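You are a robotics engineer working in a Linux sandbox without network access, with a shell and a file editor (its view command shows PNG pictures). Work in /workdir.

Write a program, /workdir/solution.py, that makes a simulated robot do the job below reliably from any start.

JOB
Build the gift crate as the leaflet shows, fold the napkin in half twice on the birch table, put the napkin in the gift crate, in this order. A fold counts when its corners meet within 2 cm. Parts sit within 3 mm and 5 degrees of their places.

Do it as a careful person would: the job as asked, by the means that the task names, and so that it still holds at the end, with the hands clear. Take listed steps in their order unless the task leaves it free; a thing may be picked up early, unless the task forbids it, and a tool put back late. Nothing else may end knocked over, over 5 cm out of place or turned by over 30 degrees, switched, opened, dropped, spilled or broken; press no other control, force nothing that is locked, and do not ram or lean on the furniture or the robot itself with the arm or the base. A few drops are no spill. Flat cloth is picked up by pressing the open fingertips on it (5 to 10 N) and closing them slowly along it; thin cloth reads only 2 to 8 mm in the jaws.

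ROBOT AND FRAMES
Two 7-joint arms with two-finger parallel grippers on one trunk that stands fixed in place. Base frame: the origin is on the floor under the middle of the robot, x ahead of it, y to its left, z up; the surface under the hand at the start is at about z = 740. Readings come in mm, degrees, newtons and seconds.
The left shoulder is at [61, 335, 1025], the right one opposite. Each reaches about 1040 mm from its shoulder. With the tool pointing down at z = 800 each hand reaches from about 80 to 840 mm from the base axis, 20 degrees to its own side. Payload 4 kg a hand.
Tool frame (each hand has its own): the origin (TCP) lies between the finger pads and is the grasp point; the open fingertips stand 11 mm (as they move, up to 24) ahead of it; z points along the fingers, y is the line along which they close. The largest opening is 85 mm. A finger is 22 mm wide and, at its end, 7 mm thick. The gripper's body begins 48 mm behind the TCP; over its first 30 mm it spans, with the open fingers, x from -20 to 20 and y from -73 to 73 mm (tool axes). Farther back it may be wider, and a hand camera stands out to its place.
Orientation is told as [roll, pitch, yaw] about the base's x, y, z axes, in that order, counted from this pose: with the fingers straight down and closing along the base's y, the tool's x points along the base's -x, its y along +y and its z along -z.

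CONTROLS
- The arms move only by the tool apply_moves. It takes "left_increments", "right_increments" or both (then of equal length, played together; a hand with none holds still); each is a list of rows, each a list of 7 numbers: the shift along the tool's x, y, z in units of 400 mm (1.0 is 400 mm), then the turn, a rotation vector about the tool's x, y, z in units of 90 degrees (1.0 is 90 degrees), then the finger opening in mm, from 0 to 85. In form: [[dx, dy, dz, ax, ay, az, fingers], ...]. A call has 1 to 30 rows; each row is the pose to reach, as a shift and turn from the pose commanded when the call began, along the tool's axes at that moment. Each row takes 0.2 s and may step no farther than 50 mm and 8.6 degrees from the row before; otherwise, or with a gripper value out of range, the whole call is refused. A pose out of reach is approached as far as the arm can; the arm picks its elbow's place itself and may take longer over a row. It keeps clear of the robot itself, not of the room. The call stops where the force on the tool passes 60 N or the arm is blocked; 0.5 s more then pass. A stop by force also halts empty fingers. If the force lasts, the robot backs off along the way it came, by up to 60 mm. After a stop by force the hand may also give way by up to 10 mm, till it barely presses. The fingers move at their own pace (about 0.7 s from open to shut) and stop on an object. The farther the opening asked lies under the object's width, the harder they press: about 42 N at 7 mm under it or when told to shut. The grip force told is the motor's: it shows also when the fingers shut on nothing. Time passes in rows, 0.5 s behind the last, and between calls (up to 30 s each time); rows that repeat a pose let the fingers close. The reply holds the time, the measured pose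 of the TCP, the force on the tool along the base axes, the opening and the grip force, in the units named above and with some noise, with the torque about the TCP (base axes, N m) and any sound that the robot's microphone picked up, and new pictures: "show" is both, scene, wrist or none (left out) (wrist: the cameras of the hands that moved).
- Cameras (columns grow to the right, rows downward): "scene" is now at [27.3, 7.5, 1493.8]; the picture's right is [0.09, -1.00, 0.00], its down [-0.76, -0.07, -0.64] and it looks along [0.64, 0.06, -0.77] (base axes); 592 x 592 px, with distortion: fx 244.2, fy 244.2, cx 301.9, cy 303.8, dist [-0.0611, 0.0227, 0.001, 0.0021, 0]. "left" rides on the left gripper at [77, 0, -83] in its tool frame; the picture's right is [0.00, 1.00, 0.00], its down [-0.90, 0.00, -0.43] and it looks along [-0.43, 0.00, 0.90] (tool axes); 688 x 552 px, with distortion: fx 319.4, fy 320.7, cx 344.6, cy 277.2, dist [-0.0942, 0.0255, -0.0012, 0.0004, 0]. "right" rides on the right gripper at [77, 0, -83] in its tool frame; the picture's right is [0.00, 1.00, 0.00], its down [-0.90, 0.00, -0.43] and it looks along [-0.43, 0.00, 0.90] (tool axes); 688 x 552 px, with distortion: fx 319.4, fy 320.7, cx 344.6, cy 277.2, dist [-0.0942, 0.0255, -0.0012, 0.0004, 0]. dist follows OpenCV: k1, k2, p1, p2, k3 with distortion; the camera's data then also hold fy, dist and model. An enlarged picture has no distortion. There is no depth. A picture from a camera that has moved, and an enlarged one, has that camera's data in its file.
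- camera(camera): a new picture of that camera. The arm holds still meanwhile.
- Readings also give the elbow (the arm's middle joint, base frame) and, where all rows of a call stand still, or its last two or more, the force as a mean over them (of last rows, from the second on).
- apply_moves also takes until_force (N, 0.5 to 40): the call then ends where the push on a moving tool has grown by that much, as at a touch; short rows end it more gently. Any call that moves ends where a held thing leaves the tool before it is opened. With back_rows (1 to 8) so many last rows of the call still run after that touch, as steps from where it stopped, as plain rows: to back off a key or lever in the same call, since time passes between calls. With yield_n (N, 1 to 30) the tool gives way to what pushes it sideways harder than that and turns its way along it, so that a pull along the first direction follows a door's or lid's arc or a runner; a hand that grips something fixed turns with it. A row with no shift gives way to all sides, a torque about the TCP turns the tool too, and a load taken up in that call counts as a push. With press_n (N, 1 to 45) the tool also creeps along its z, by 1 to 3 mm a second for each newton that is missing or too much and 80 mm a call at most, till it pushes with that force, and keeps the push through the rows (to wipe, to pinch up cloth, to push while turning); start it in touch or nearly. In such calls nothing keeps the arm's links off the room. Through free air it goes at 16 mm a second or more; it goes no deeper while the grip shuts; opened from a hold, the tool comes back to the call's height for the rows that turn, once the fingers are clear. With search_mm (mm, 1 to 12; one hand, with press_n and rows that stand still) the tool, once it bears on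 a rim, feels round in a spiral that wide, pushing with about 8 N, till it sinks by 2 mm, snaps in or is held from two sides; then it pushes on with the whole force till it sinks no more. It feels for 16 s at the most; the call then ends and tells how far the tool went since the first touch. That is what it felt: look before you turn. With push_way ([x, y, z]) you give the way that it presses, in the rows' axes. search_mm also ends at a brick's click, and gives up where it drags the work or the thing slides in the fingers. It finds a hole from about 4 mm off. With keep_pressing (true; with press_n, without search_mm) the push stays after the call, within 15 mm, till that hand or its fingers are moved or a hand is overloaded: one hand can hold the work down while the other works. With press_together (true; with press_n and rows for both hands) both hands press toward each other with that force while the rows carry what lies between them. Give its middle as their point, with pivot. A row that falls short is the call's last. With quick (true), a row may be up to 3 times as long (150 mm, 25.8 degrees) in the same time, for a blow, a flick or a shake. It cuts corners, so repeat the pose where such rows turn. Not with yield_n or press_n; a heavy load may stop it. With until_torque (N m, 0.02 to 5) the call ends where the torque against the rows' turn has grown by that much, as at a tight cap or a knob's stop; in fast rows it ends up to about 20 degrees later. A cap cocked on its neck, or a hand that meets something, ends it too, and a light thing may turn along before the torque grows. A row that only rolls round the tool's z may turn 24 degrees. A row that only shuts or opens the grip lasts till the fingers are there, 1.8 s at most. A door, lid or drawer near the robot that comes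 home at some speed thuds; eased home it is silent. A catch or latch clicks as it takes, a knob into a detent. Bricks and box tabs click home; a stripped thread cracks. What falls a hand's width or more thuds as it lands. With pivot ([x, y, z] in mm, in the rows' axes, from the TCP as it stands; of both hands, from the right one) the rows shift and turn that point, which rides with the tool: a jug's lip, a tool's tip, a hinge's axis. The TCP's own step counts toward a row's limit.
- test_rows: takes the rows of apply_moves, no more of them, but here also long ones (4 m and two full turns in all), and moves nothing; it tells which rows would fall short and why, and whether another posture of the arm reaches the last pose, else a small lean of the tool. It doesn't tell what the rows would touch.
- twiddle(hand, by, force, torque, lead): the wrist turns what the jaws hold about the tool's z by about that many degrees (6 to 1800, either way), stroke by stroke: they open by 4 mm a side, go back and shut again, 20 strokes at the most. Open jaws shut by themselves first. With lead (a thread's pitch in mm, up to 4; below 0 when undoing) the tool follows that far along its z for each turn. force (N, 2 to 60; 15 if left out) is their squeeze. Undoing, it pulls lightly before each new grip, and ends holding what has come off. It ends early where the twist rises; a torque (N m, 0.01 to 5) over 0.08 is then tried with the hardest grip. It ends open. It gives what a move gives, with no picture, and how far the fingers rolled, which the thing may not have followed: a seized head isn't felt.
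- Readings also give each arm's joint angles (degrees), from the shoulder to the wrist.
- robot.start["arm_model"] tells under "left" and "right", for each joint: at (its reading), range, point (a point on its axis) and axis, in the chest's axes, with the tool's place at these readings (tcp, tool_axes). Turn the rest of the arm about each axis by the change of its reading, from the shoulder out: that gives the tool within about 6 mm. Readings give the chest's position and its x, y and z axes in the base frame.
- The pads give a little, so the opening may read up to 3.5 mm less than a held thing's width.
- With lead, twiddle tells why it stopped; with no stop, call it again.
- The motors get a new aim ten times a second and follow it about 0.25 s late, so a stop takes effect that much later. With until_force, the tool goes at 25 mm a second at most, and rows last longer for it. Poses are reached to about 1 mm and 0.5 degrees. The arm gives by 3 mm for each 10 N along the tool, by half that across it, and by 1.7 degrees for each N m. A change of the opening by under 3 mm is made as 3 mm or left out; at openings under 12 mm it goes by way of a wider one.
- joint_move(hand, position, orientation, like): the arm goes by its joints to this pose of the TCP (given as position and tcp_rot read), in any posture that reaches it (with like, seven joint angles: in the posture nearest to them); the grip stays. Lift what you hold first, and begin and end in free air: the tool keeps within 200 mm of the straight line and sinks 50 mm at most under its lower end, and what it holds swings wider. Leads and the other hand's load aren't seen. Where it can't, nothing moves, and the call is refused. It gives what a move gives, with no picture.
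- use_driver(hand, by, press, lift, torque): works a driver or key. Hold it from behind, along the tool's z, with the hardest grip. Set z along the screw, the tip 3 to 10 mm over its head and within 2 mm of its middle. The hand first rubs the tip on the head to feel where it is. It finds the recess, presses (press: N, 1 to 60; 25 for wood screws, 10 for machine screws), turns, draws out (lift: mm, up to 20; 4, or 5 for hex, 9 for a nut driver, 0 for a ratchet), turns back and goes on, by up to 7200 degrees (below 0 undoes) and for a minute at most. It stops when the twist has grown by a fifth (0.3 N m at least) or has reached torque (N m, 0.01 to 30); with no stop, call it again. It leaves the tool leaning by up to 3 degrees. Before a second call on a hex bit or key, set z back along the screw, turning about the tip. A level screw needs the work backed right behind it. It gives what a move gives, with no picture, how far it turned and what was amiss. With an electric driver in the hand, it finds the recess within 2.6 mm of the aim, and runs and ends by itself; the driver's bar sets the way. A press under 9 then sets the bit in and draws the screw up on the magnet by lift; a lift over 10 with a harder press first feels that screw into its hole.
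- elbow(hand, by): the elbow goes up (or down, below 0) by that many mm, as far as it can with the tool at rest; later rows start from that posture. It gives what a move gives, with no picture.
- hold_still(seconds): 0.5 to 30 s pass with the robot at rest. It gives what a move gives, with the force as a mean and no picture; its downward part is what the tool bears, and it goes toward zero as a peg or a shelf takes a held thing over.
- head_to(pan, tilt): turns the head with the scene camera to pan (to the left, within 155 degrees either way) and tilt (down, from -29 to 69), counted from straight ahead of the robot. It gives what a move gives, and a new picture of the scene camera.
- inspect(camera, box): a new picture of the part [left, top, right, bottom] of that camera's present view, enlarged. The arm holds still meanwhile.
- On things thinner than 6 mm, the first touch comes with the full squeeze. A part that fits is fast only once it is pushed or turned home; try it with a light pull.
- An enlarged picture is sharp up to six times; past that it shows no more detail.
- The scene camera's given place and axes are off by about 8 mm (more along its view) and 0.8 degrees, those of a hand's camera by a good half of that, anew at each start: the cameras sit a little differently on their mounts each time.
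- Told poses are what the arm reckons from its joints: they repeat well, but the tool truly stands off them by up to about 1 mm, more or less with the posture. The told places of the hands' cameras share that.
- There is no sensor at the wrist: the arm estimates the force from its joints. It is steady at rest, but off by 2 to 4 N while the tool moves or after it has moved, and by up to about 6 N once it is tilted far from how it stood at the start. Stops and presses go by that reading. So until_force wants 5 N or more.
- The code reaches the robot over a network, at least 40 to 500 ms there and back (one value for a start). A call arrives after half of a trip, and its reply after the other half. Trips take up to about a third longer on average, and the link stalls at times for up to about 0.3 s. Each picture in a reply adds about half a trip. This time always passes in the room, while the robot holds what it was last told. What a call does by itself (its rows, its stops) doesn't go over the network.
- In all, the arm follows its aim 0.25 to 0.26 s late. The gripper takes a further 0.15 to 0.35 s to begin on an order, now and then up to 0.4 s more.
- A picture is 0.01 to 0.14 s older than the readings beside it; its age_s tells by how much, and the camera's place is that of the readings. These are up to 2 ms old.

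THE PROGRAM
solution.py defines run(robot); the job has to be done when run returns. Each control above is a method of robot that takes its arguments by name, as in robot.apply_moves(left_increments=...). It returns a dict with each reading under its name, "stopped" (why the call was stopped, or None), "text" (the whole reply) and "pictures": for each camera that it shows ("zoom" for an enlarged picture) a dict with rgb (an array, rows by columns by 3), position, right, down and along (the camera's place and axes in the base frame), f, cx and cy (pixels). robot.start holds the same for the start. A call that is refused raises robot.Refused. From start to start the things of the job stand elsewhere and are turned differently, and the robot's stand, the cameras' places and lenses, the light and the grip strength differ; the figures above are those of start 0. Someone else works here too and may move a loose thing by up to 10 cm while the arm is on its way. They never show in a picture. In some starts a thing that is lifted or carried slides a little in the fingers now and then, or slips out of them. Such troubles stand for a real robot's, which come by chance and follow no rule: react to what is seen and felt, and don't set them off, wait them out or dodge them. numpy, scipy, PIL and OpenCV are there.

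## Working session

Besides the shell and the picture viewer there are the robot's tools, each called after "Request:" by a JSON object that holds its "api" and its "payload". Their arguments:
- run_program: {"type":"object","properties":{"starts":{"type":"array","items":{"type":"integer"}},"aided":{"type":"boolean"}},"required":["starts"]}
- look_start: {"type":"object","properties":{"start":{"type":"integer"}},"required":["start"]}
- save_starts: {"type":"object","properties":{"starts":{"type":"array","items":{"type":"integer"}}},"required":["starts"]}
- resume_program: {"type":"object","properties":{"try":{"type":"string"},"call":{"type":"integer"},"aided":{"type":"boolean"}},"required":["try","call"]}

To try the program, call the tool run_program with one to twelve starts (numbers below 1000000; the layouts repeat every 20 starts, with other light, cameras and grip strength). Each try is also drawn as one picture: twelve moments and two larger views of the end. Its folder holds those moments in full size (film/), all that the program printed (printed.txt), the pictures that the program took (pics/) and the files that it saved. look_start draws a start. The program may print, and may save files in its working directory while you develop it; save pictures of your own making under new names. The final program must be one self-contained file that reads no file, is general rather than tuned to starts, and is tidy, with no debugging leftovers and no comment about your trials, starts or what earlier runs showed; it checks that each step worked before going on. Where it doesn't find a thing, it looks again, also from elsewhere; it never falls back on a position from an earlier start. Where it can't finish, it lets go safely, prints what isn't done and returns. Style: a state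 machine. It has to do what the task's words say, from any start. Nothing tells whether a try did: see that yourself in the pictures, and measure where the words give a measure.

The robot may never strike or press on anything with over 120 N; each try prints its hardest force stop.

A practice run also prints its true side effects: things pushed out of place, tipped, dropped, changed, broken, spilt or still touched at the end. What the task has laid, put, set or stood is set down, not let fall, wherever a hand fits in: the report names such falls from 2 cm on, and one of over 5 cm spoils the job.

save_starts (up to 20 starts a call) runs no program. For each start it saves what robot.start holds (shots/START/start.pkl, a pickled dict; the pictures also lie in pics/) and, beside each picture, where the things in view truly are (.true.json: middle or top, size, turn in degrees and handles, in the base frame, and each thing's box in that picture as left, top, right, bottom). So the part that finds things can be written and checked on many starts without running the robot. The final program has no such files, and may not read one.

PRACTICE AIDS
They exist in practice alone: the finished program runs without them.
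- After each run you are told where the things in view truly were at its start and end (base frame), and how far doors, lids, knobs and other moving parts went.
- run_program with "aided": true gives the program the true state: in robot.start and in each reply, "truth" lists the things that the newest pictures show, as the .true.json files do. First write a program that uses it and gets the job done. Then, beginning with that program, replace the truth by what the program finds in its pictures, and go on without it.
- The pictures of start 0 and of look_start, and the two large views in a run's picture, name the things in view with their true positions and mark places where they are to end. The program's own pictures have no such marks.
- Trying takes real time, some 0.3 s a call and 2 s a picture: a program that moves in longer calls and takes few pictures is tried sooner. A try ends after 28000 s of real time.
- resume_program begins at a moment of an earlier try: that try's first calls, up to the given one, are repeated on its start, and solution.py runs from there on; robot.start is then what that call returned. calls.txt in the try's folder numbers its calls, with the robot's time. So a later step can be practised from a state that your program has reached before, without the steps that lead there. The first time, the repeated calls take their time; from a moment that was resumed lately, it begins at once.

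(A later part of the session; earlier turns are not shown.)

```bash
cd /workdir && ls && wc -l src/*.py dev/lib5*.py dev/util.py && cat src/g_fold.py
```

```text
dev
keep
pics
runs
shots
solution.py
src
start0
v
   358 src/a_core.py
   218 src/b_slats.py
   232 src/c_crate.py
   150 src/d_cloth.py
   332 src/f_build.py
   362 src/g_fold.py
   116 src/z_run.py
    19 dev/lib50.py
   157 dev/lib51.py
    57 dev/util.py
  2001 total


# ---------------------------------------------------------------- folding the napkin

LEAST_PINCH = 1.2       # the jaws read at least this much with cloth between them
SPREAD_SIDE = 284.0     # the square to whose corners the fingertips draw the napkin

# Ways for both hands to pinch cloth, closing across the line between them: the opening, the press,
# and each hand's turn from that line and its lean, which keep the wrists and the cameras apart.
Pinch = collections.namedtuple("Pinch", "opening press turns leans")
ONE_LAYER = Pinch(33.0, 7, (0, -180), (0, 0))
TWO_LAYERS = Pinch(60.0, 9, (180, 0), (2, 6))
FOUR_LAYERS = Pinch(54.0, 7, (180, -180), (14, -8))


def gap_between(first, second):
    """The least room between two hands at these poses."""
    a, b = (position + HAND_BALLS[:, :3] @ axes.T for position, axes in (first, second))
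    return float((np.linalg.norm(a[:, None] - b, axis=-1) - HAND_BALLS[:, 3] - HAND_BALLS[:, 3:]).min())


class Carry:
    """Both hands with cloth between their fingertips.

    A stop is their middle, then the yaw of the line from the right one to the left, and their span.
    """

    def __init__(self, left, right):
        self.hands = (left, right)
        self.stop = np.hstack([(left.tip + right.tip) / 2, yaw_of(left.tip - right.tip), dist(left.tip[:2], right.tip[:2])])
        self.own_axes = [turn(UP, -self.yaw) @ hand.axes for hand in self.hands]

    @property
    def middle(self):
        return self.stop[:3]

    @property
    def yaw(self):
        return self.stop[3]

    @property
    def span(self):
        return self.stop[4]

    def poses(self, stop):
        yaw, span = stop[3:]
        return [hand.within_reach(stop[:3] + heading(yaw) * hand.sign * span / 2, turn(UP, yaw) @ axes)
                for hand, axes in zip(self.hands, self.own_axes)]

    def go(self, *stops, step=12.0):
        """Through the stops; what a stop leaves out stays as it was."""
        poses = []
        for middle, *rest in stops:
            stop = np.array([*middle, *rest, *self.stop[3 + len(rest):]])
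            count = int(max(dist(stop[:3], self.middle) / 45, abs(stop[3] - self.yaw) / 10)) + 1
            poses += [self.poses(between) for between in np.linspace(self.stop, stop, count + 1)[1:]]
            self.stop = stop
        go_together(self.hands, poses, step)
        dbg('carried', self.stop.round(), [h.width for h in self.hands], tc(self.hands[0].robot) if self.stop[2] > 800 else '')
        if min(hand.width for hand in self.hands) < LEAST_PINCH / 2:
            raise Interrupted("the napkin has left the fingers")


class Folder:
    """The states that fold the napkin and lay it in the crate. Each returns the state that follows."""

    def __init__(self, work):
        self.work, self.left, self.right = work, work.left, work.right
        self.hands = (self.left, self.right)
        self.near_edge = self.left_edge = None      # the table's
        self.lane = self.fold_lane = None           # the y at which the napkin is spread, and laid once folded
        self.tray = self.bundle = self.carry = None

    # -- seeing

    def over_table(self, x, y, height):
        return np.array([x, y, self.work.table_z + height])

    def from_edge(self, ahead, y, height):
        return self.over_table(self.near_edge + ahead, y, height)

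    def travel(self, hand, pose, opening=None):
        self.work.travel(hand, pose, self.work.table_z + CARRY_HEIGHT, opening)

    def park_right(self):
        self.travel(self.right, (self.over_table(400, self.work.crate.middle[1] - 60, 280), tool_axes(-90)), 60)

    def look_at(self, point, yaw, distance):
        self.travel(self.left, self.left.within_reach(point, tool_axes(yaw), distance), 85)
        return self.left.look()

    def cloth_in(self, view, height=2.0):
        work = self.work
        grid = Grid((self.near_edge - 30, work.crate.middle[1]), (self.near_edge + 600, self.left_edge + 30),
                    work.table_z + height, 1.0)
        return Cloth(view, grid, ~work.crate.covers(grid.points) & (work.stand.gap_to(grid.points) > 0))

    def survey(self, point, distance, height=2.0):
        """The napkin as the left hand sees it from above a place."""
        self.park_right()
        cloth = self.cloth_in(self.look_at(point - [0, 30, 0], 90, distance), height)
        dbg('survey', round(cloth.area), cloth.count, cloth.fields.shape[:2], cloth.middle.round(), round(cloth.yaw), round(cloth.size(cloth.ahead)), round(cloth.size(cloth.aside)), tl())
        return cloth

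    # -- handling

    def on_table(self, hand, point, yaw, lean, opening):
        """The pose with the open fingertips on the table; the hand leans otherwise than asked if the arm needs it."""
        for change in sorted(range(-30, 31, 2), key=abs):
            axes = tool_axes(yaw, lean + change)
            pose = (at_height(point, self.work.table_z) - axes[:, 2] * fingertip_reach(opening), axes)
            if hand.reaches(*pose):
                return pose
        raise Trouble("the napkin is out of reach")

    def hover(self, poses, opening):
        """Brings the hands over their poses, each from its own side."""
        room = max(0.0, 300 - (poses[0][0][1] - poses[1][0][1])) / 2
        dbg('hands gap', gap_between(*poses))
        for hand, (position, axes) in zip(self.hands, poses):
            beside = at_height(position, self.work.table_z + CARRY_HEIGHT) + [0, hand.sign * room, 0]
            self.travel(hand, hand.within_reach(beside, axes, 0), opening)
        go_together(self.hands, [[raised(pose, 60) for pose in poses]], 25)

    def touch_down(self, poses, height):
        go_together(self.hands, [[raised(pose, height) for pose in poses]], 20)
        for hand, pose in zip(self.hands, poses):
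            hand.settle(*raised(pose, height))
            hand.feel(*raised(pose, -8), 5)

    def pinch(self, cloth, points, kind, still=np.zeros(3)):
        """Presses the open fingertips on the cloth and shuts them along it in stages. Tells whether both hold it.

        The fingers on the side that still points to stay where they are.
        """
        yaw = yaw_of(points[0] - points[1])
        dbg('pinch at', np.round(points, 1)[:, :2].tolist())
        poses = [self.on_table(hand, point, yaw + own, lean, kind.opening)
                 for hand, point, own, lean in zip(self.hands, points, kind.turns, kind.leans)]
        self.hover(poses, kind.opening)
        if not cloth.still_shows_in(self.left.look()):
            self.withdraw()
            return False
        self.touch_down(poses, 14)
        widths = [kind.opening]
        for stage in (0.6, 0.27):
            widths += [*np.linspace(widths[-1], max(kind.opening * stage, 12), 6)[1:]]
            widths += widths[-1:] * 3
        rows = {hand.side + "_increments": [] for hand in self.hands}
        for hand, width in itertools.product(self.hands, widths + [12.0] + [0.0] * 5):
            hand.opening = width
            pose = (hand.position + still * (kind.opening - max(width, 5)) / 2, hand.axes)
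            rows[hand.side + "_increments"].append(hand.row(pose))
        reply = self.work.robot.apply_moves(**rows, press_n=kind.press)
        for hand in self.hands:
            hand.note(reply)
        dbg('pinch', [h.width for h in self.hands], tc(self.work.robot))
        self.carry = Carry(*self.hands)
        if min(hand.width for hand in self.hands) < LEAST_PINCH:
            self.let_go()
            return False
        return True

    def withdraw(self):
        """Both hands up, then apart."""
        up = [hand.tip + UP * max(0.0, self.work.table_z + 95 - hand.tip[2]) for hand in self.hands]
        room = np.array([0, max(0.0, 260 - (up[0][1] - up[1][1])) / 2, 0])
        go_together(self.hands, [[hand.within_reach(tip + room * hand.sign * share, hand.axes)
                                  for hand, tip in zip(self.hands, up)] for share in (0, 1)], 20)

    def let_go(self):
        for hand in self.hands:
            hand.opening = 36.0
        command_all({hand: [hand.pose] * 3 for hand in self.hands})
        self.withdraw()

    def draw_apart(self, starts, ends):
        """Presses the shut fingertips on two points of the cloth and slides them to others."""
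        axes = [tool_axes(150), tool_axes(-90)]
        starts, ends = ([hand.within_reach(at_height(point, self.work.table_z), own)
                         for hand, point, own in zip(self.hands, points, axes)] for points in (starts, ends))
        if gap_between(*starts) < 0:
            raise Trouble("the corners lie too close together")
        self.hover(starts, 0)
        self.touch_down(starts, 28)
        ways = [hand.way(start, end) for hand, start, end in zip(self.hands, starts, ends)]
        count = int(max(max(dist(start[0], end[0]) / 12, angle / 5)
                        for start, end, (_, angle) in zip(starts, ends, ways))) + 1
        for shares in np.array_split(np.linspace(0, 1, count + 1)[1:], count // 26 + 1):
            if command_all({hand: [raised(pose_at(share), hand.tip[2] - self.work.table_z) for share in shares]
                            for hand, (pose_at, _) in zip(self.hands, ways)}, press_n=5):
                raise Interrupted(self.left.stopped)
        dbg('dragged', [h.tip.round() for h in self.hands])
        self.withdraw()

    def spread_corners(self):
        """The corners of the square to which the napkin is drawn, clear of the tray: two near, two far."""
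        far = np.array([self.from_edge(318, self.lane + hand.sign * SPREAD_SIDE / 2, 0) for hand in self.hands])
        while self.tray.gap_to(np.linspace(*far, 30)).min() < 24:
            far[:, 0] -= 1
        return far - [SPREAD_SIDE, 0, 0], far

    # -- states: out of the tray

    def get_to_know(self):
        """Sets the left camera right by the crate's pegs, and finds the table's edges."""
        work, left = self.work, self.left
        mark(work.robot, 'built')
        self.travel(self.right, (self.over_table(400, work.crate.middle[1] - 330, 320), tool_axes(-90)), 60)
        left.take_posture(self.over_table(430, 300, 320), 90)
        views = [self.look_at(work.crate.middle + UP * PEG_HEIGHT, yaw, distance)
                 for yaw, distance in ((0, 140), (20, 330), (90, 230), (180, 130), (225, 310))]
        mount, fit = calibrate_on_pegs(views, work.crate)
        dbg('mount L', mount, fit)
        left.mount = mount
        inside = self.over_table(420, work.crate.middle[1] + 370, 0)
        view = self.look_at(inside, 90, 360)
        view.cast = left.cast = colour_cast(view, work.stand)
        dbg('cast', left.cast)
        self.near_edge = inside[0] - table_edge(view, inside, heading(180), 245)
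        inside = self.from_edge(170, inside[1] + 200, 0)
        self.left_edge = inside[1] + table_edge(view, inside, heading(90), 230)
        crate_end = work.crate.pegs()[:, 1].max() + 20
        self.lane = max(crate_end + 215, min(self.left_edge - 285, 335))
        self.fold_lane = max(crate_end + 185, 230)
        dbg('edges', self.near_edge, self.left_edge, self.lane)
        self.bundle = self.cloth_in(view, 25).middle
        return self.draw_out

    def draw_out(self):
        """Takes the bundle by a crest of its near edge and draws it out of the tray, toward the robot."""
        left = self.left
        view = self.look_at(at_height(self.bundle, self.work.table_z + TRAY_HEIGHT), 180, 200)
        cloth = self.cloth_in(view, 22)
        self.tray, fit = find_tray(view, at_height(cloth.middle, self.work.table_z + TRAY_HEIGHT), 25)
        ahead, aside = heading(self.tray.yaw), heading(self.tray.yaw + 90)
        dbg('tray', self.tray.middle, self.tray.yaw, fit, 'cloth', (cloth.middle - self.tray.middle) @ turn(UP, self.tray.yaw), cloth.yaw - self.tray.yaw, cloth.area)
        crest = self.tray.middle - ahead * 68 + aside * 14
        axes = tool_axes(self.tray.yaw + 180)
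        pose = left.within_reach(at_height(crest, self.work.table_z + 20), axes)
        self.travel(left, raised(pose, 70), 50)
        left.go(pose, step=12)
        left.opening = 0.0
        left.note(self.work.robot.apply_moves(left_increments=[[0.0] * 6 + [float(w)] for w in (42, 34, 26, 18, 0, 0, 0)]))
        dbg('snatch', left.width)
        tips = [self.over_table(*crest[:2], 45), self.over_table(*(crest - ahead * 70)[:2], 35),
                self.from_edge(40, self.lane, 25), self.from_edge(40, self.lane, 5)]
        left.go(*(left.within_reach(tip, axes) for tip in tips), step=15)
        left.grip(40)
        left.go(left.within_reach(left.tip + UP * 90, axes), step=18)
        return self.spread_near

    def spread_near(self):
        """Draws the two near corners apart; where room is short, they go over the table's edge."""
        cloth = self.survey(self.from_edge(180, self.lane + 30, 0), 330)
        ends = self.spread_corners()[0]
        overhang = max(0.0, self.near_edge + 22 - ends[0, 0])
        self.draw_apart([cloth.farthest(yaw, 15, cloth.farthest(yaw, 15)[0] + overhang) for yaw in (115, 235)],
                        ends + [overhang, 0, 0])
        return self.spread_far

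    def spread_far(self):
        """Draws the two far corners apart and away, which also rolls out what is tucked under at the near ones."""
        cloth = self.survey(self.from_edge(180, self.lane + 30, 0), 330)
        self.draw_apart([cloth.farthest(yaw, 15) for yaw in (45, -45)], self.spread_corners()[1])
        return self.pinch_middle

    # -- states: the folds

    def pinch_middle(self):
        """Pinches the open napkin at both ends of its middle line."""
        cloth = self.survey(self.from_edge(170, self.lane, 0), 300)
        mark(self.work.robot, 'flat')
        rows, columns = cloth.fields.shape[:2]
        hangs_over = cloth.border(cloth.middle, -cloth.ahead)[0] < self.near_edge + 12
        if columns != 8 or not 8 - hangs_over <= rows <= 8 or cloth.count < 46:
            return self.spread_near
        on_stripe = cloth.fields[-5:-3].mean(0)
        on_stripe = on_stripe[np.isfinite(on_stripe[:, 0])]
        if len(on_stripe) < 6:
            return self.spread_near
        to_hem = -cloth.ahead if hangs_over else cloth.to_hem(cloth.ahead)
        hem_beside, points = cloth.to_hem(cloth.aside), []
        for rough, outward in ((on_stripe[-1], cloth.aside), (on_stripe[0], -cloth.aside)):
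            middle = cloth.stripe(cloth.border(rough, outward) - outward * FIELD / 2, cloth.ahead) + to_hem * STRIPE / 2
            points.append(cloth.border(middle, outward) - outward * (17 - STRIPE * (hem_beside @ outward > 0)))
        return self.lay_half if self.pinch(cloth, points, ONE_LAYER) else self.pinch_middle

    def lay_half(self):
        """Lifts the napkin, so that it hangs in halves, and draws it over the table's edge onto the top."""
        carry = self.carry
        carry.go((carry.middle + UP * 20, carry.yaw, min(290, carry.span + 15)), (carry.middle + UP * 185,))
        carry.go((self.from_edge(-15, self.fold_lane, 185), 90), step=18)
        carry.go(*((self.from_edge(ahead, self.fold_lane, height),)
                   for ahead, height in ((-15, 60), (25, 25), (120, 14), (262, 6))))
        self.let_go()
        dbg('FOLDED 1')
        return self.pinch_half

    def pinch_half(self):
        """Pinches both layers of the half on its middle line, at the crease and at the hems."""
        cloth = self.survey(self.from_edge(190, self.fold_lane, 0), 260, 3)
        ahead, aside = cloth.ahead, cloth.aside
        if cloth.fields.shape[1] != 8 or cloth.count < 27:
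            raise Trouble("the half is untidy")
        rough = cloth.border(np.nanmean(cloth.fields[:, 3:5].mean(1), 0), ahead)
        shift = cloth.to_hem(aside) * STRIPE / 2
        at_crease, at_hem = (cloth.stripe(rough - ahead * back, aside) + shift for back in (18, HALF_SIDE - 30))
        at_crease = cloth.border(at_crease, ahead) - ahead * 11
        upper_hem = cloth.stripe(at_hem - ahead * 19 + aside * 15, ahead, 10) - aside * 15 - ahead * STRIPE / 2
        dbg('half', 'crease', at_crease + ahead * 11, 'upper', upper_hem, 'lower', cloth.border(at_hem, -ahead))
        mark(self.work.robot, 'half')
        return self.lay_quarter if self.pinch(cloth, [at_crease, upper_hem], TWO_LAYERS) else self.pinch_half

    def lay_quarter(self):
        """Lifts the half, so that it hangs in quarters, and sweeps it to the left while lowering it."""
        carry = self.carry
        carry.go((carry.middle + UP * 20, carry.yaw, carry.span + 2), (carry.middle + UP * 170,))
        carry.go(*((self.over_table(carry.middle[0], self.fold_lane + aside, height),) for aside, height
                   in ((-120, 170), (-115, 150), (-95, 120), (-65, 90), (-10, 35), (40, 20), (65, 6))))
        self.let_go()
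        dbg('FOLDED 2')
        return self.pinch_quarter

    # -- states: into the crate

    def pinch_quarter(self):
        """Shoves the last crease against the fingers that stand on the quarter, which pinches up all layers."""
        cloth = self.survey(self.carry.middle - [0, 75, 0], 200, 5)
        ahead, aside = cloth.ahead, cloth.aside
        inside = cloth.middle + aside * 50
        points = [cloth.border(cloth.border(inside, way) - way * inset, aside) + aside * (FOUR_LAYERS.opening / 2 - 42)
                  for way, inset in ((ahead, 18), (-ahead, 25))]
        mark(self.work.robot, 'quarter')
        return self.lay_in_crate if self.pinch(cloth, points, FOUR_LAYERS, -aside) else self.pinch_quarter

    def lay_in_crate(self):
        """Draws the hanging quarter over the crate's near wall and sets it down on the floor."""
        carry, crate = self.carry, self.work.crate
        yaw = nearest_turn(crate.yaw, 0, 90)

        def stop(ahead, height):
            return crate.middle + heading(yaw) * ahead + UP * height, yaw + 90

        inward = heading(carry.yaw - 90)
        carry.go((carry.middle + inward * 15 + UP * 50,), (carry.middle + inward * 80 + UP * 170,))
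        carry.go((at_height(carry.middle, crate.middle[2] + 205), 45), stop(-135, 205), step=18)
        carry.go(stop(-135, 130), stop(-96, 80), stop(0, 55), stop(38, 36), stop(50, 8))
        self.let_go()
        dbg('IN', tc(self.work.robot), crate.middle)
        return self.check_crate

    def check_crate(self):
        self.park_right()
        self.look_at(self.work.crate.middle, 0, 200)
        dbg('END', tl())
        return None

    def recover(self):
        dbg(st(self.left)); dbg(st(self.right))
        for h in self.hands: dbg('int',[l for l in h.reply['text'].split('\n') if 'row' in l]); h.look()
        raise Trouble("stopped")
```

```bash
cd /workdir && cat src/a_core.py && cat src/z_run.py
```

```text
"""Builds the gift crate, folds the napkin twice on the table and lays it in the crate.

Lengths are in mm and angles in degrees, in the base frame unless said otherwise.
"""
import collections
import itertools

import cv2
import numpy as np
from scipy import ndimage, optimize, stats
from scipy.spatial.transform import Rotation

UP = np.array([0.0, 0.0, 1.0])
TOOL_DOWN = np.diag([-1.0, 1.0, -1.0])
USUAL_CAST = np.array([0.05, -0.1])     # the tints of white, until a camera's own are measured


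class Trouble(Exception):
    """The job cannot be carried on."""


class Interrupted(Exception):
    """A move through free air was stopped: the hand met something or lost what it held."""


# ---------------------------------------------------------------- geometry

def unit(v):
    v = np.asarray(v, float)
    return v / np.linalg.norm(v, axis=-1, keepdims=True)


def dist(a, b):
    return float(np.linalg.norm(np.asarray(a, float) - np.asarray(b, float)))


def heading(yaw):
    return np.array([np.cos(np.radians(yaw)), np.sin(np.radians(yaw)), 0.0])


def yaw_of(v):
    return float(np.degrees(np.arctan2(v[1], v[0])))


def nearest_turn(angle, to, period=360.0):
    """The angle, give or take whole periods, that lies nearest to another."""
    return to + (angle - to + period / 2) % period - period / 2


def at_height(p, z):
    return np.array([p[0], p[1], z], float)


def turn(axis, angle):
    return Rotation.from_rotvec(unit(axis) * angle, degrees=True).as_matrix()


def tool_axes(yaw, lean=0.0):
    """Fingers down and turned by yaw; a lean above 0 tips the hand toward its camera's side."""
    return turn(UP, yaw) @ turn([0, 1, 0], -lean) @ TOOL_DOWN


def fingertip_reach(opening):
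    """How far the fingertips stand ahead of the TCP."""
    return float(np.interp(opening, [0, 14, 26, 40, 60, 85], [24.0, 24.4, 23.9, 22.4, 18.8, 11.0]))


# ---------------------------------------------------------------- pictures

class View:
    """A picture with its camera, set right by the mount's error (shift, rotation vector) and the colour cast."""

    def __init__(self, picture, mount=np.zeros(6), cast=USUAL_CAST):
        self.picture, self.cast = picture, cast
        self.rgb = np.asarray(picture["rgb"])
        self.height, self.width = self.rgb.shape[:2]
        self.set_mount(mount)
        self.focal = np.array([picture["f"], picture.get("fy", picture["f"])], float)
        self.centre = np.array([picture["cx"], picture["cy"]], float) - 0.5
        self.distortion = np.array(picture.get("dist", np.zeros(5)), float)
        self.smooth = cv2.GaussianBlur(self.rgb.astype(np.float32), (0, 0), 0.8)

    def set_mount(self, mount):
        told = np.column_stack([self.picture[k] for k in ("right", "down", "along")])
        self.position = np.asarray(self.picture["position"], float) + told @ mount[:3]
        self.axes = told @ Rotation.from_rotvec(mount[3:], degrees=True).as_matrix()

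    def _distort(self, x, y):
        k1, k2, p1, p2, k3 = self.distortion
        r2 = x * x + y * y
        gain = 1 + r2 * (k1 + r2 * (k2 + r2 * k3))
        return (x * gain + 2 * p1 * x * y + p2 * (r2 + 2 * x * x),
                y * gain + p1 * (r2 + 2 * y * y) + 2 * p2 * x * y)

    def project(self, points):
        local = (np.asarray(points, float) - self.position) @ self.axes
        depth = np.maximum(local[..., 2], 1.0)
        x, y = self._distort(np.clip(local[..., 0] / depth, -9, 9), np.clip(local[..., 1] / depth, -9, 9))
        return np.stack([x, y], -1) * self.focal + self.centre

    def ray(self, pixels):
        seen = (np.asarray(pixels, float) - self.centre) / self.focal
        ideal = seen.copy()
        for _ in range(12):
            ideal += seen - np.stack(self._distort(ideal[..., 0], ideal[..., 1]), -1)
        return unit(np.concatenate([ideal, np.ones_like(ideal[..., :1])], -1) @ self.axes.T)

    def on_level(self, pixels, z):
        rays = self.ray(pixels)
        return self.position + rays * ((z - self.position[2]) / rays[..., 2:])

    def shows(self, points, margin=2):
        px = self.project(points)
        return ((px[..., 0] >= margin) & (px[..., 0] < self.width - margin)
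                & (px[..., 1] >= margin) & (px[..., 1] < self.height - margin))

    def mm_per_pixel(self, point):
        return dist(point, self.position) / self.focal[0]

    def colours(self, points):
        return sample(self.smooth, self.project(points))

    def tints(self, points):
        """Red and blue against green, as log ratios: shade hardly changes them."""
        colours = self.colours(points)
        red, green, blue = np.moveaxis(np.log(colours + 8.0), -1, 0)
        cut_off = 0.12 * ramp(colours[..., 0], 235, 252) * ramp(red - green, 0.1, 0.25)
        return red - green + cut_off - self.cast[0], blue - green - self.cast[1]

    def outline_fit(self, points, tangents, shifts, faint):
        """How well (up to 1) a model outline lies on the picture's edges, for each shift in pixels.

        faint is the relative step in colour per pixel that counts as half an edge.
        """
        pixels = self.project(points)
        along = unit(self.project(points + 0.1 * tangents) - pixels)
        at = pixels + shifts[..., None, :]
        level = np.linalg.norm(sample(self.smooth, at), axis=-1) + 20
        edge, clutter = (np.linalg.norm(sample(self.smooth, at + d / 2) - sample(self.smooth, at - d / 2), axis=-1)
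                         for d in (along[:, ::-1] * [1, -1], along))
        return ((edge - clutter) / (edge + clutter + faint * level)).mean(-1)


def square_of_shifts(span, step):
    steps = np.arange(-span, span + step / 2, step)
    return np.stack(np.meshgrid(steps, steps, indexing="ij"), -1)


def sample(image, pixels):
    shape = pixels.shape[:-1]
    flat = pixels.astype(np.float32).reshape(-1, 2)
    flat = np.pad(flat, ((0, -len(flat) % 1024), (0, 0))).reshape(-1, 1024, 2)
    found = cv2.remap(image, flat, None, cv2.INTER_LINEAR, borderMode=cv2.BORDER_REPLICATE)
    return found.reshape(-1, *image.shape[2:])[:int(np.prod(shape))].reshape(*shape, *image.shape[2:])


def ramp(values, zero, one):
    return np.clip((values - zero) / (one - zero), 0, 1)


class Grid:
    """A level raster in space: rows run along x, columns along y."""

    def __init__(self, low, high, z, step):
        self.low, self.z, self.step = np.array(low[:2], float), z, step
        x, y = np.meshgrid(np.arange(low[0], high[0], step), np.arange(low[1], high[1], step), indexing="ij")
        self.points = np.stack([x, y, np.full_like(x, z, dtype=float)], -1)
        self.shape = x.shape

    def point(self, cells):
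        xy = self.low + np.asarray(cells, float) * self.step
        return np.concatenate([xy, np.full_like(xy[..., :1], self.z)], -1)

    def cell(self, points):
        return (np.asarray(points, float)[..., :2] - self.low) / self.step

    def read(self, image, points):
        return ndimage.map_coordinates(image, np.moveaxis(self.cell(points), -1, 0), order=1)


def peak(scores):
    """Place of the highest score in a 2D array, between its cells."""
    best = np.array(np.unravel_index(np.argmax(scores), scores.shape))
    place = best.astype(float)
    for axis, step in enumerate(np.eye(2, dtype=int)):
        if 0 < best[axis] < scores.shape[axis] - 1:
            a, b, c = (scores[tuple(best + k * step)] for k in (-1, 0, 1))
            place[axis] += 0.5 * (a - c) / min(a - 2 * b + c, -1e-9)
    return place


# ---------------------------------------------------------------- arms

class Hand:
    """One arm with its gripper and camera. A pose is a pair: the TCP's position and the tool's axes."""

    def __init__(self, robot, side):
        self.robot, self.side = robot, side
        self.sign = 1 if side == "left" else -1
        self.shoulder = np.array(robot.start["arm_model"][side]["point"][1]) + robot.start["chest position"]
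        self.mount, self.cast = np.zeros(6), USUAL_CAST
        self.note(robot.start)
        self.opening = min(self.width, 85.0)

    def note(self, reply):
        self.position = np.array(reply[self.side + "_position"], float)
        self.axes = Rotation.from_euler("xyz", reply[self.side + "_tcp_rot"], degrees=True).as_matrix() @ TOOL_DOWN
        self.width = reply[self.side + "_grip_width"]
        self.joints = reply[self.side + "_joint angles"]
        self.stopped = reply["stopped"]
        self.reply = reply

    @property
    def pose(self):
        return self.position, self.axes

    @property
    def tip(self):
        return self.position + self.axes[:, 2] * fingertip_reach(self.opening)

    def wrist_yaw(self, axes):
        """Yaw, counted within the range that this arm's wrist turns through."""
        return nearest_turn(yaw_of(axes[:, 1]) - 90, 140 * self.sign)

    def reaches(self, position, axes):
        wrist = position - 309.5 * axes[:, 2]
        bend = self.sign * (self.wrist_yaw(axes) - yaw_of(wrist - self.shoulder))
        return 256 < dist(wrist, self.shoulder) < 720 and 5 < bend < 325

    def within_reach(self, point, axes, ahead=24.0):
        """The pose with this point so far ahead of the TCP, leaning and turned as far as the arm needs it."""
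        bend = self.sign * (self.wrist_yaw(axes) - yaw_of(point - self.shoulder))
        axes = turn(UP, self.sign * (np.clip(bend, 8, 322) - bend)) @ axes
        hinge = np.cross(UP, self.shoulder - point)
        for lean in sorted(np.arange(-55, 56), key=abs):
            leaning = turn(hinge, lean) @ axes
            if 265 < dist(point - (309.5 + ahead) * leaning[:, 2], self.shoulder) < 712:
                return point - ahead * leaning[:, 2], leaning
        raise Trouble("the napkin is out of reach")

    def over_shoulder_zone(self, position, axes):
        """The pose, raised if the arm cannot fold so far."""
        wrist = position - 309.5 * axes[:, 2] - self.shoulder
        if np.linalg.norm(wrist) < 255:
            position = position + UP * (np.sqrt(255 ** 2 - wrist[0] ** 2 - wrist[1] ** 2) - wrist[2])
        return position, axes

    def way(self, start, end):
        """The straight way between two poses, as a function of its share, and the angle turned on it."""
        spin = self.wrist_yaw(end[1]) - self.wrist_yaw(start[1])
        rest = Rotation.from_matrix(start[1].T @ turn(UP, -spin) @ end[1]).as_rotvec(degrees=True)

        def pose_at(share):
            return (start[0] + (end[0] - start[0]) * share,
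                    turn(UP, spin * share) @ start[1] @ Rotation.from_rotvec(rest * share, degrees=True).as_matrix())

        return pose_at, abs(spin) + np.linalg.norm(rest)

    def path(self, stops, step=40.0, swing=8.0):
        """Poses along straight ways from here through the stops; the wrist turns as its range allows."""
        poses = [self.pose]
        for stop in stops:
            pose_at, angle = self.way(poses[-1], stop)
            count = int(np.ceil(max(dist(stop[0], poses[-1][0]) / step, angle / swing) - 1e-3))
            poses += [pose_at(share) for share in np.linspace(0, 1, count + 1)[1:]]
        return poses[1:] or poses

    def row(self, pose):
        shift = self.axes.T @ (pose[0] - self.position) / 400
        spin = Rotation.from_matrix(self.axes.T @ pose[1]).as_rotvec(degrees=True) / 90
        return [float(v) for v in (*shift, *spin, self.opening)]

    def command(self, poses, **options):
        self.note(self.robot.apply_moves(**{self.side + "_increments": [self.row(pose) for pose in poses]}, **options))

    def go(self, *stops, opening=None, step=40.0):
        """Through free air by way of the stops."""
        if opening is not None:
            self.opening = opening
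        poses = [self.over_shoulder_zone(*pose) for pose in self.path(stops, step)]
        while poses:
            chunk, poses = poses[:14], poses[14:]
            self.command(self.path(chunk, 49.0, 8.5)[:30])
            if self.stopped:
                raise Interrupted(self.stopped)
            if dist(self.position, chunk[-1][0]) > 12 or dist(self.axes, chunk[-1][1]) > 0.15:
                raise Interrupted("the arm fell short")

    def feel(self, position, axes, force=6.0, step=2.5):
        """Slowly toward a pose, until the hand meets something. Tells whether it did."""
        self.command(self.path([(position, axes)], max(step, dist(position, self.position) / 30)), until_force=force)
        return bool(self.stopped)

    def settle(self, position, axes):
        """Small corrections until the pose is met closely."""
        for _ in range(4):
            off = np.degrees(Rotation.from_matrix(self.axes.T @ axes).magnitude())
            if dist(self.position[:2], position[:2]) + 1.8 * off < 0.7 and abs(self.position[2] - position[2]) < 1.5:
                break
            self.go((position, axes))

    def rise(self, z, step=40.0):
        if self.position[2] < z - 3:
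            self.go((at_height(self.position, z), self.axes), step=step)

    def grip(self, opening):
        self.opening = opening
        self.command([self.pose] * 3)

    def take_posture(self, position, yaw):
        """Goes to a pose with the elbow up and out, and the wrist's range centred as planned."""
        bearing = yaw_of(position - self.shoulder) * self.sign
        like = [-bearing - 20, 25, -30, 95, 15, 62, float(np.clip(165 + bearing - self.sign * yaw, -170, 170))]
        self.note(self.robot.joint_move(hand=self.side, position=[float(v) for v in position],
                                        orientation=[0.0, 0.0, float(nearest_turn(yaw, 0))], like=like))

    def look(self):
        return View(_seen(self.robot.camera(camera=self.side))["pictures"][self.side], self.mount, self.cast)

    def look_closer(self, view, points, margin):
        """An enlarged picture round the points, with a margin in pixels."""
        pixels, size = view.project(points), np.array([view.width, view.height], float)
        low, high = pixels.min(0) - margin, pixels.max(0) + margin
        half = size / 2 * np.clip(((high - low) / size).max(), 1 / 6, 1)
        middle = np.clip((low + high) / 2, half, size - half)
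        box = [int(round(v)) for v in (*(middle - half), *(middle + half))]
        return View(self.robot.inspect(camera=self.side, box=box)["pictures"]["zoom"], self.mount, self.cast)


def command_all(poses, **options):
    """Plays the poses of one or both hands, given by hand, in one call."""
    robot = next(iter(poses)).robot
    reply = robot.apply_moves(**{hand.side + "_increments": [hand.row(pose) for pose in own]
                                 for hand, own in poses.items()}, **options)
    for hand in poses:
        hand.note(reply)
    return reply["stopped"]


def go_together(hands, stops, step):
    """Moves the hands in step; each stop holds a pose for each of them."""
    stops = list(stops)
    while stops:
        poses, last = {hand: [] for hand in hands}, [hand.pose for hand in hands]
        while stops:
            ways = [hand.way(start, end) for hand, start, end in zip(hands, last, stops[0])]
            count = int(np.ceil(max(max(dist(start[0], end[0]) / step, angle / 7, 0.1)
                                    for start, end, (_, angle) in zip(last, stops[0], ways))))
            shares = np.linspace(0, 1, count + 1)[1:31 - len(poses[hands[0]])]
            for hand, (pose_at, _) in zip(hands, ways):
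                poses[hand] += [pose_at(share) for share in shares]
            if len(shares) < count:
                break
            last = stops.pop(0)
        if command_all(poses):
            raise Interrupted(hands[0].stopped)
        if any(dist(hand.position, poses[hand][-1][0]) > 12 for hand in hands):
            raise Interrupted("an arm fell short")


# ---------------------------------------------------------------- the job

class Work:
    """The hands, and what is known of the table and the things on it."""

    def __init__(self, robot):
        self.robot = robot
        self.left, self.right = Hand(robot, "left"), Hand(robot, "right")
        self.table_z = 740.0
        self.stand = self.crate = None
        self.progress = "nothing is built"
        self.visits = collections.Counter()

    def note_progress(self, text):
        self.progress = text
        self.visits.clear()
        dbg('==', text, self.right.reply['time_s'])

    def travel(self, hand, pose, lowest, opening=None, balls=HAND_BALLS):
        """To a pose, no lower than given on the way. Goes round the leaflet, and makes wide turns in the open."""
        start, end = ((at_height(p, max(p[2], lowest)), axes) for p, axes in (hand.pose, pose))
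        spin = abs(hand.wrist_yaw(end[1]) - hand.wrist_yaw(start[1]))
        stops = [start, end]
        if dist(start[0][:2], end[0][:2]) < 5 and hand.position[2] > pose[0][2] and dist(start[1], end[1]) < 0.1:
            stops = []
        elif self.stand:
            if spin > 60 and min(dist(p[:2], hand.shoulder[:2]) for p in (start[0], end[0])) < 320:
                open_spot = self.stand.in_front(np.array([450.0, end[0][1], max(start[0][2], end[0][2])]))
                stops = [start, (open_spot, start[1]), (open_spot, end[1]), end]
            gaps = [self.stand.gap_to_hand(*way, balls) for way in [start] + hand.path(stops, 15)]
            if min(gaps) < min(20, gaps[0] - 2, gaps[-1] - 2):
                stops[1:1] = [(self.stand.in_front(start[0]), start[1])]
                stops[-1:-1] = [(self.stand.in_front(end[0]), end[1])]
        hand.go(*stops, pose, opening=opening)

    def measure_crate(self, hand, view, guess, built, reach, pegs=(0, 1, 2, 3)):
        """Takes the crate's pose from its pegs, enlarging them if they are faint. Tells whether they showed."""
        crate, fits = fit_crate([view], guess, built, reach, pegs)
        dbg('crate', crate.middle, round(crate.yaw, 2), fits)
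        if np.median(fits) < 0.3 or (len(pegs) == 2 and fits.min() < 0.3):
            zooms = [hand.look_closer(view, np.array([foot, foot + UP * PEG_HEIGHT]), 60)
                     for foot in guess.pegs()[list(pegs)]]
            crate, fits = fit_crate(zooms, guess, built, reach, pegs)
            dbg('crate zoom', crate.middle, round(crate.yaw, 2), fits)
            if np.sort(fits)[len(pegs) // 4] < 0.22:
                return False
        self.crate = crate
        return True

    def locate_crate(self, hand, built, views=()):
        """Measures the crate from above; where it is not as last seen, looks for it. Returns the last picture."""
        stations = itertools.chain(views, STATIONS[1:] + STATIONS[:1])
        guess, reach = self.crate, 4
        while True:
            if guess:
                yaw = nearest_turn(guess.yaw, hand.wrist_yaw(hand.axes), 90)
                self.travel(hand, (guess.middle + UP * 180, tool_axes(yaw)), self.table_z + CARRY_HEIGHT,
                            min(hand.opening, SLAT_OPENING))
                view = hand.look()
                if self.measure_crate(hand, view, guess, built, reach):
                    return view
            view = next(stations, None)
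            if view is None:
                raise Trouble("the crate was not found")
            if not isinstance(view, View):
                self.travel(hand, (np.array(view) + UP * self.table_z, tool_axes(-90)), self.table_z + CARRY_HEIGHT)
                view = hand.look()
            grid = Grid((200, -500), (720, 280), self.table_z + BASE_HEIGHT, 2.5)
            guess, fit = find_crate(view, grid, built, self.crate.yaw if self.crate else 0.0)
            dbg('find crate', guess.middle, guess.yaw, fit)
            guess, reach = (guess if fit > 0.25 else None), 10

    def make_ready(self):
        """Brings the left hand out of the way and the right arm into its working posture."""
        self.left.rise(1060)
        self.left.go((np.array([400, 420, 1080.0]), tool_axes(40)))
        self.right.rise(1060)
        self.right.take_posture(np.array([450, -380, 1060.0]), -90)
        return Builder(self, Folder(self).get_to_know).get_to_know

    def recover(self):
        return self.make_ready

    def let_go_safely(self):
        """Sets down what the hands hold, opens them and lifts them."""
        holding = [hand for hand in (self.left, self.right) if hand.opening == 0 and hand.width > LEAST_PINCH]
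        for hand in holding * 3:
            if not hand.stopped:
                hand.feel(hand.position - UP * np.clip(hand.tip[2] - self.table_z - 4, 0, 120), hand.axes)
        for hand in holding:
            hand.grip(SLAT_OPENING)
        for hand in (self.left, self.right):
            hand.command(hand.path([raised(hand.pose, max(0.0, self.table_z + 130 - hand.position[2]))], 20))


def run(robot):
    work = Work(robot)
    state = work.make_ready
    try:
        while state:
            work.visits[state.__name__] += 1
            if work.visits[state.__name__] > 8:
                raise Trouble(f"{state.__name__} keeps failing")
            try:
                dbg('-', state.__name__)
                state = state()
            except (Interrupted, robot.Refused) as why:
                dbg('INTERRUPTED', why, st(work.right))
                state = state.__self__.recover
        print("The crate is built and the folded napkin lies in it.")
    except Trouble as trouble:
        dbg('TROUBLE', trouble)
        work.let_go_safely()
        print(f"Not finished: {trouble}; {work.progress}.")
```

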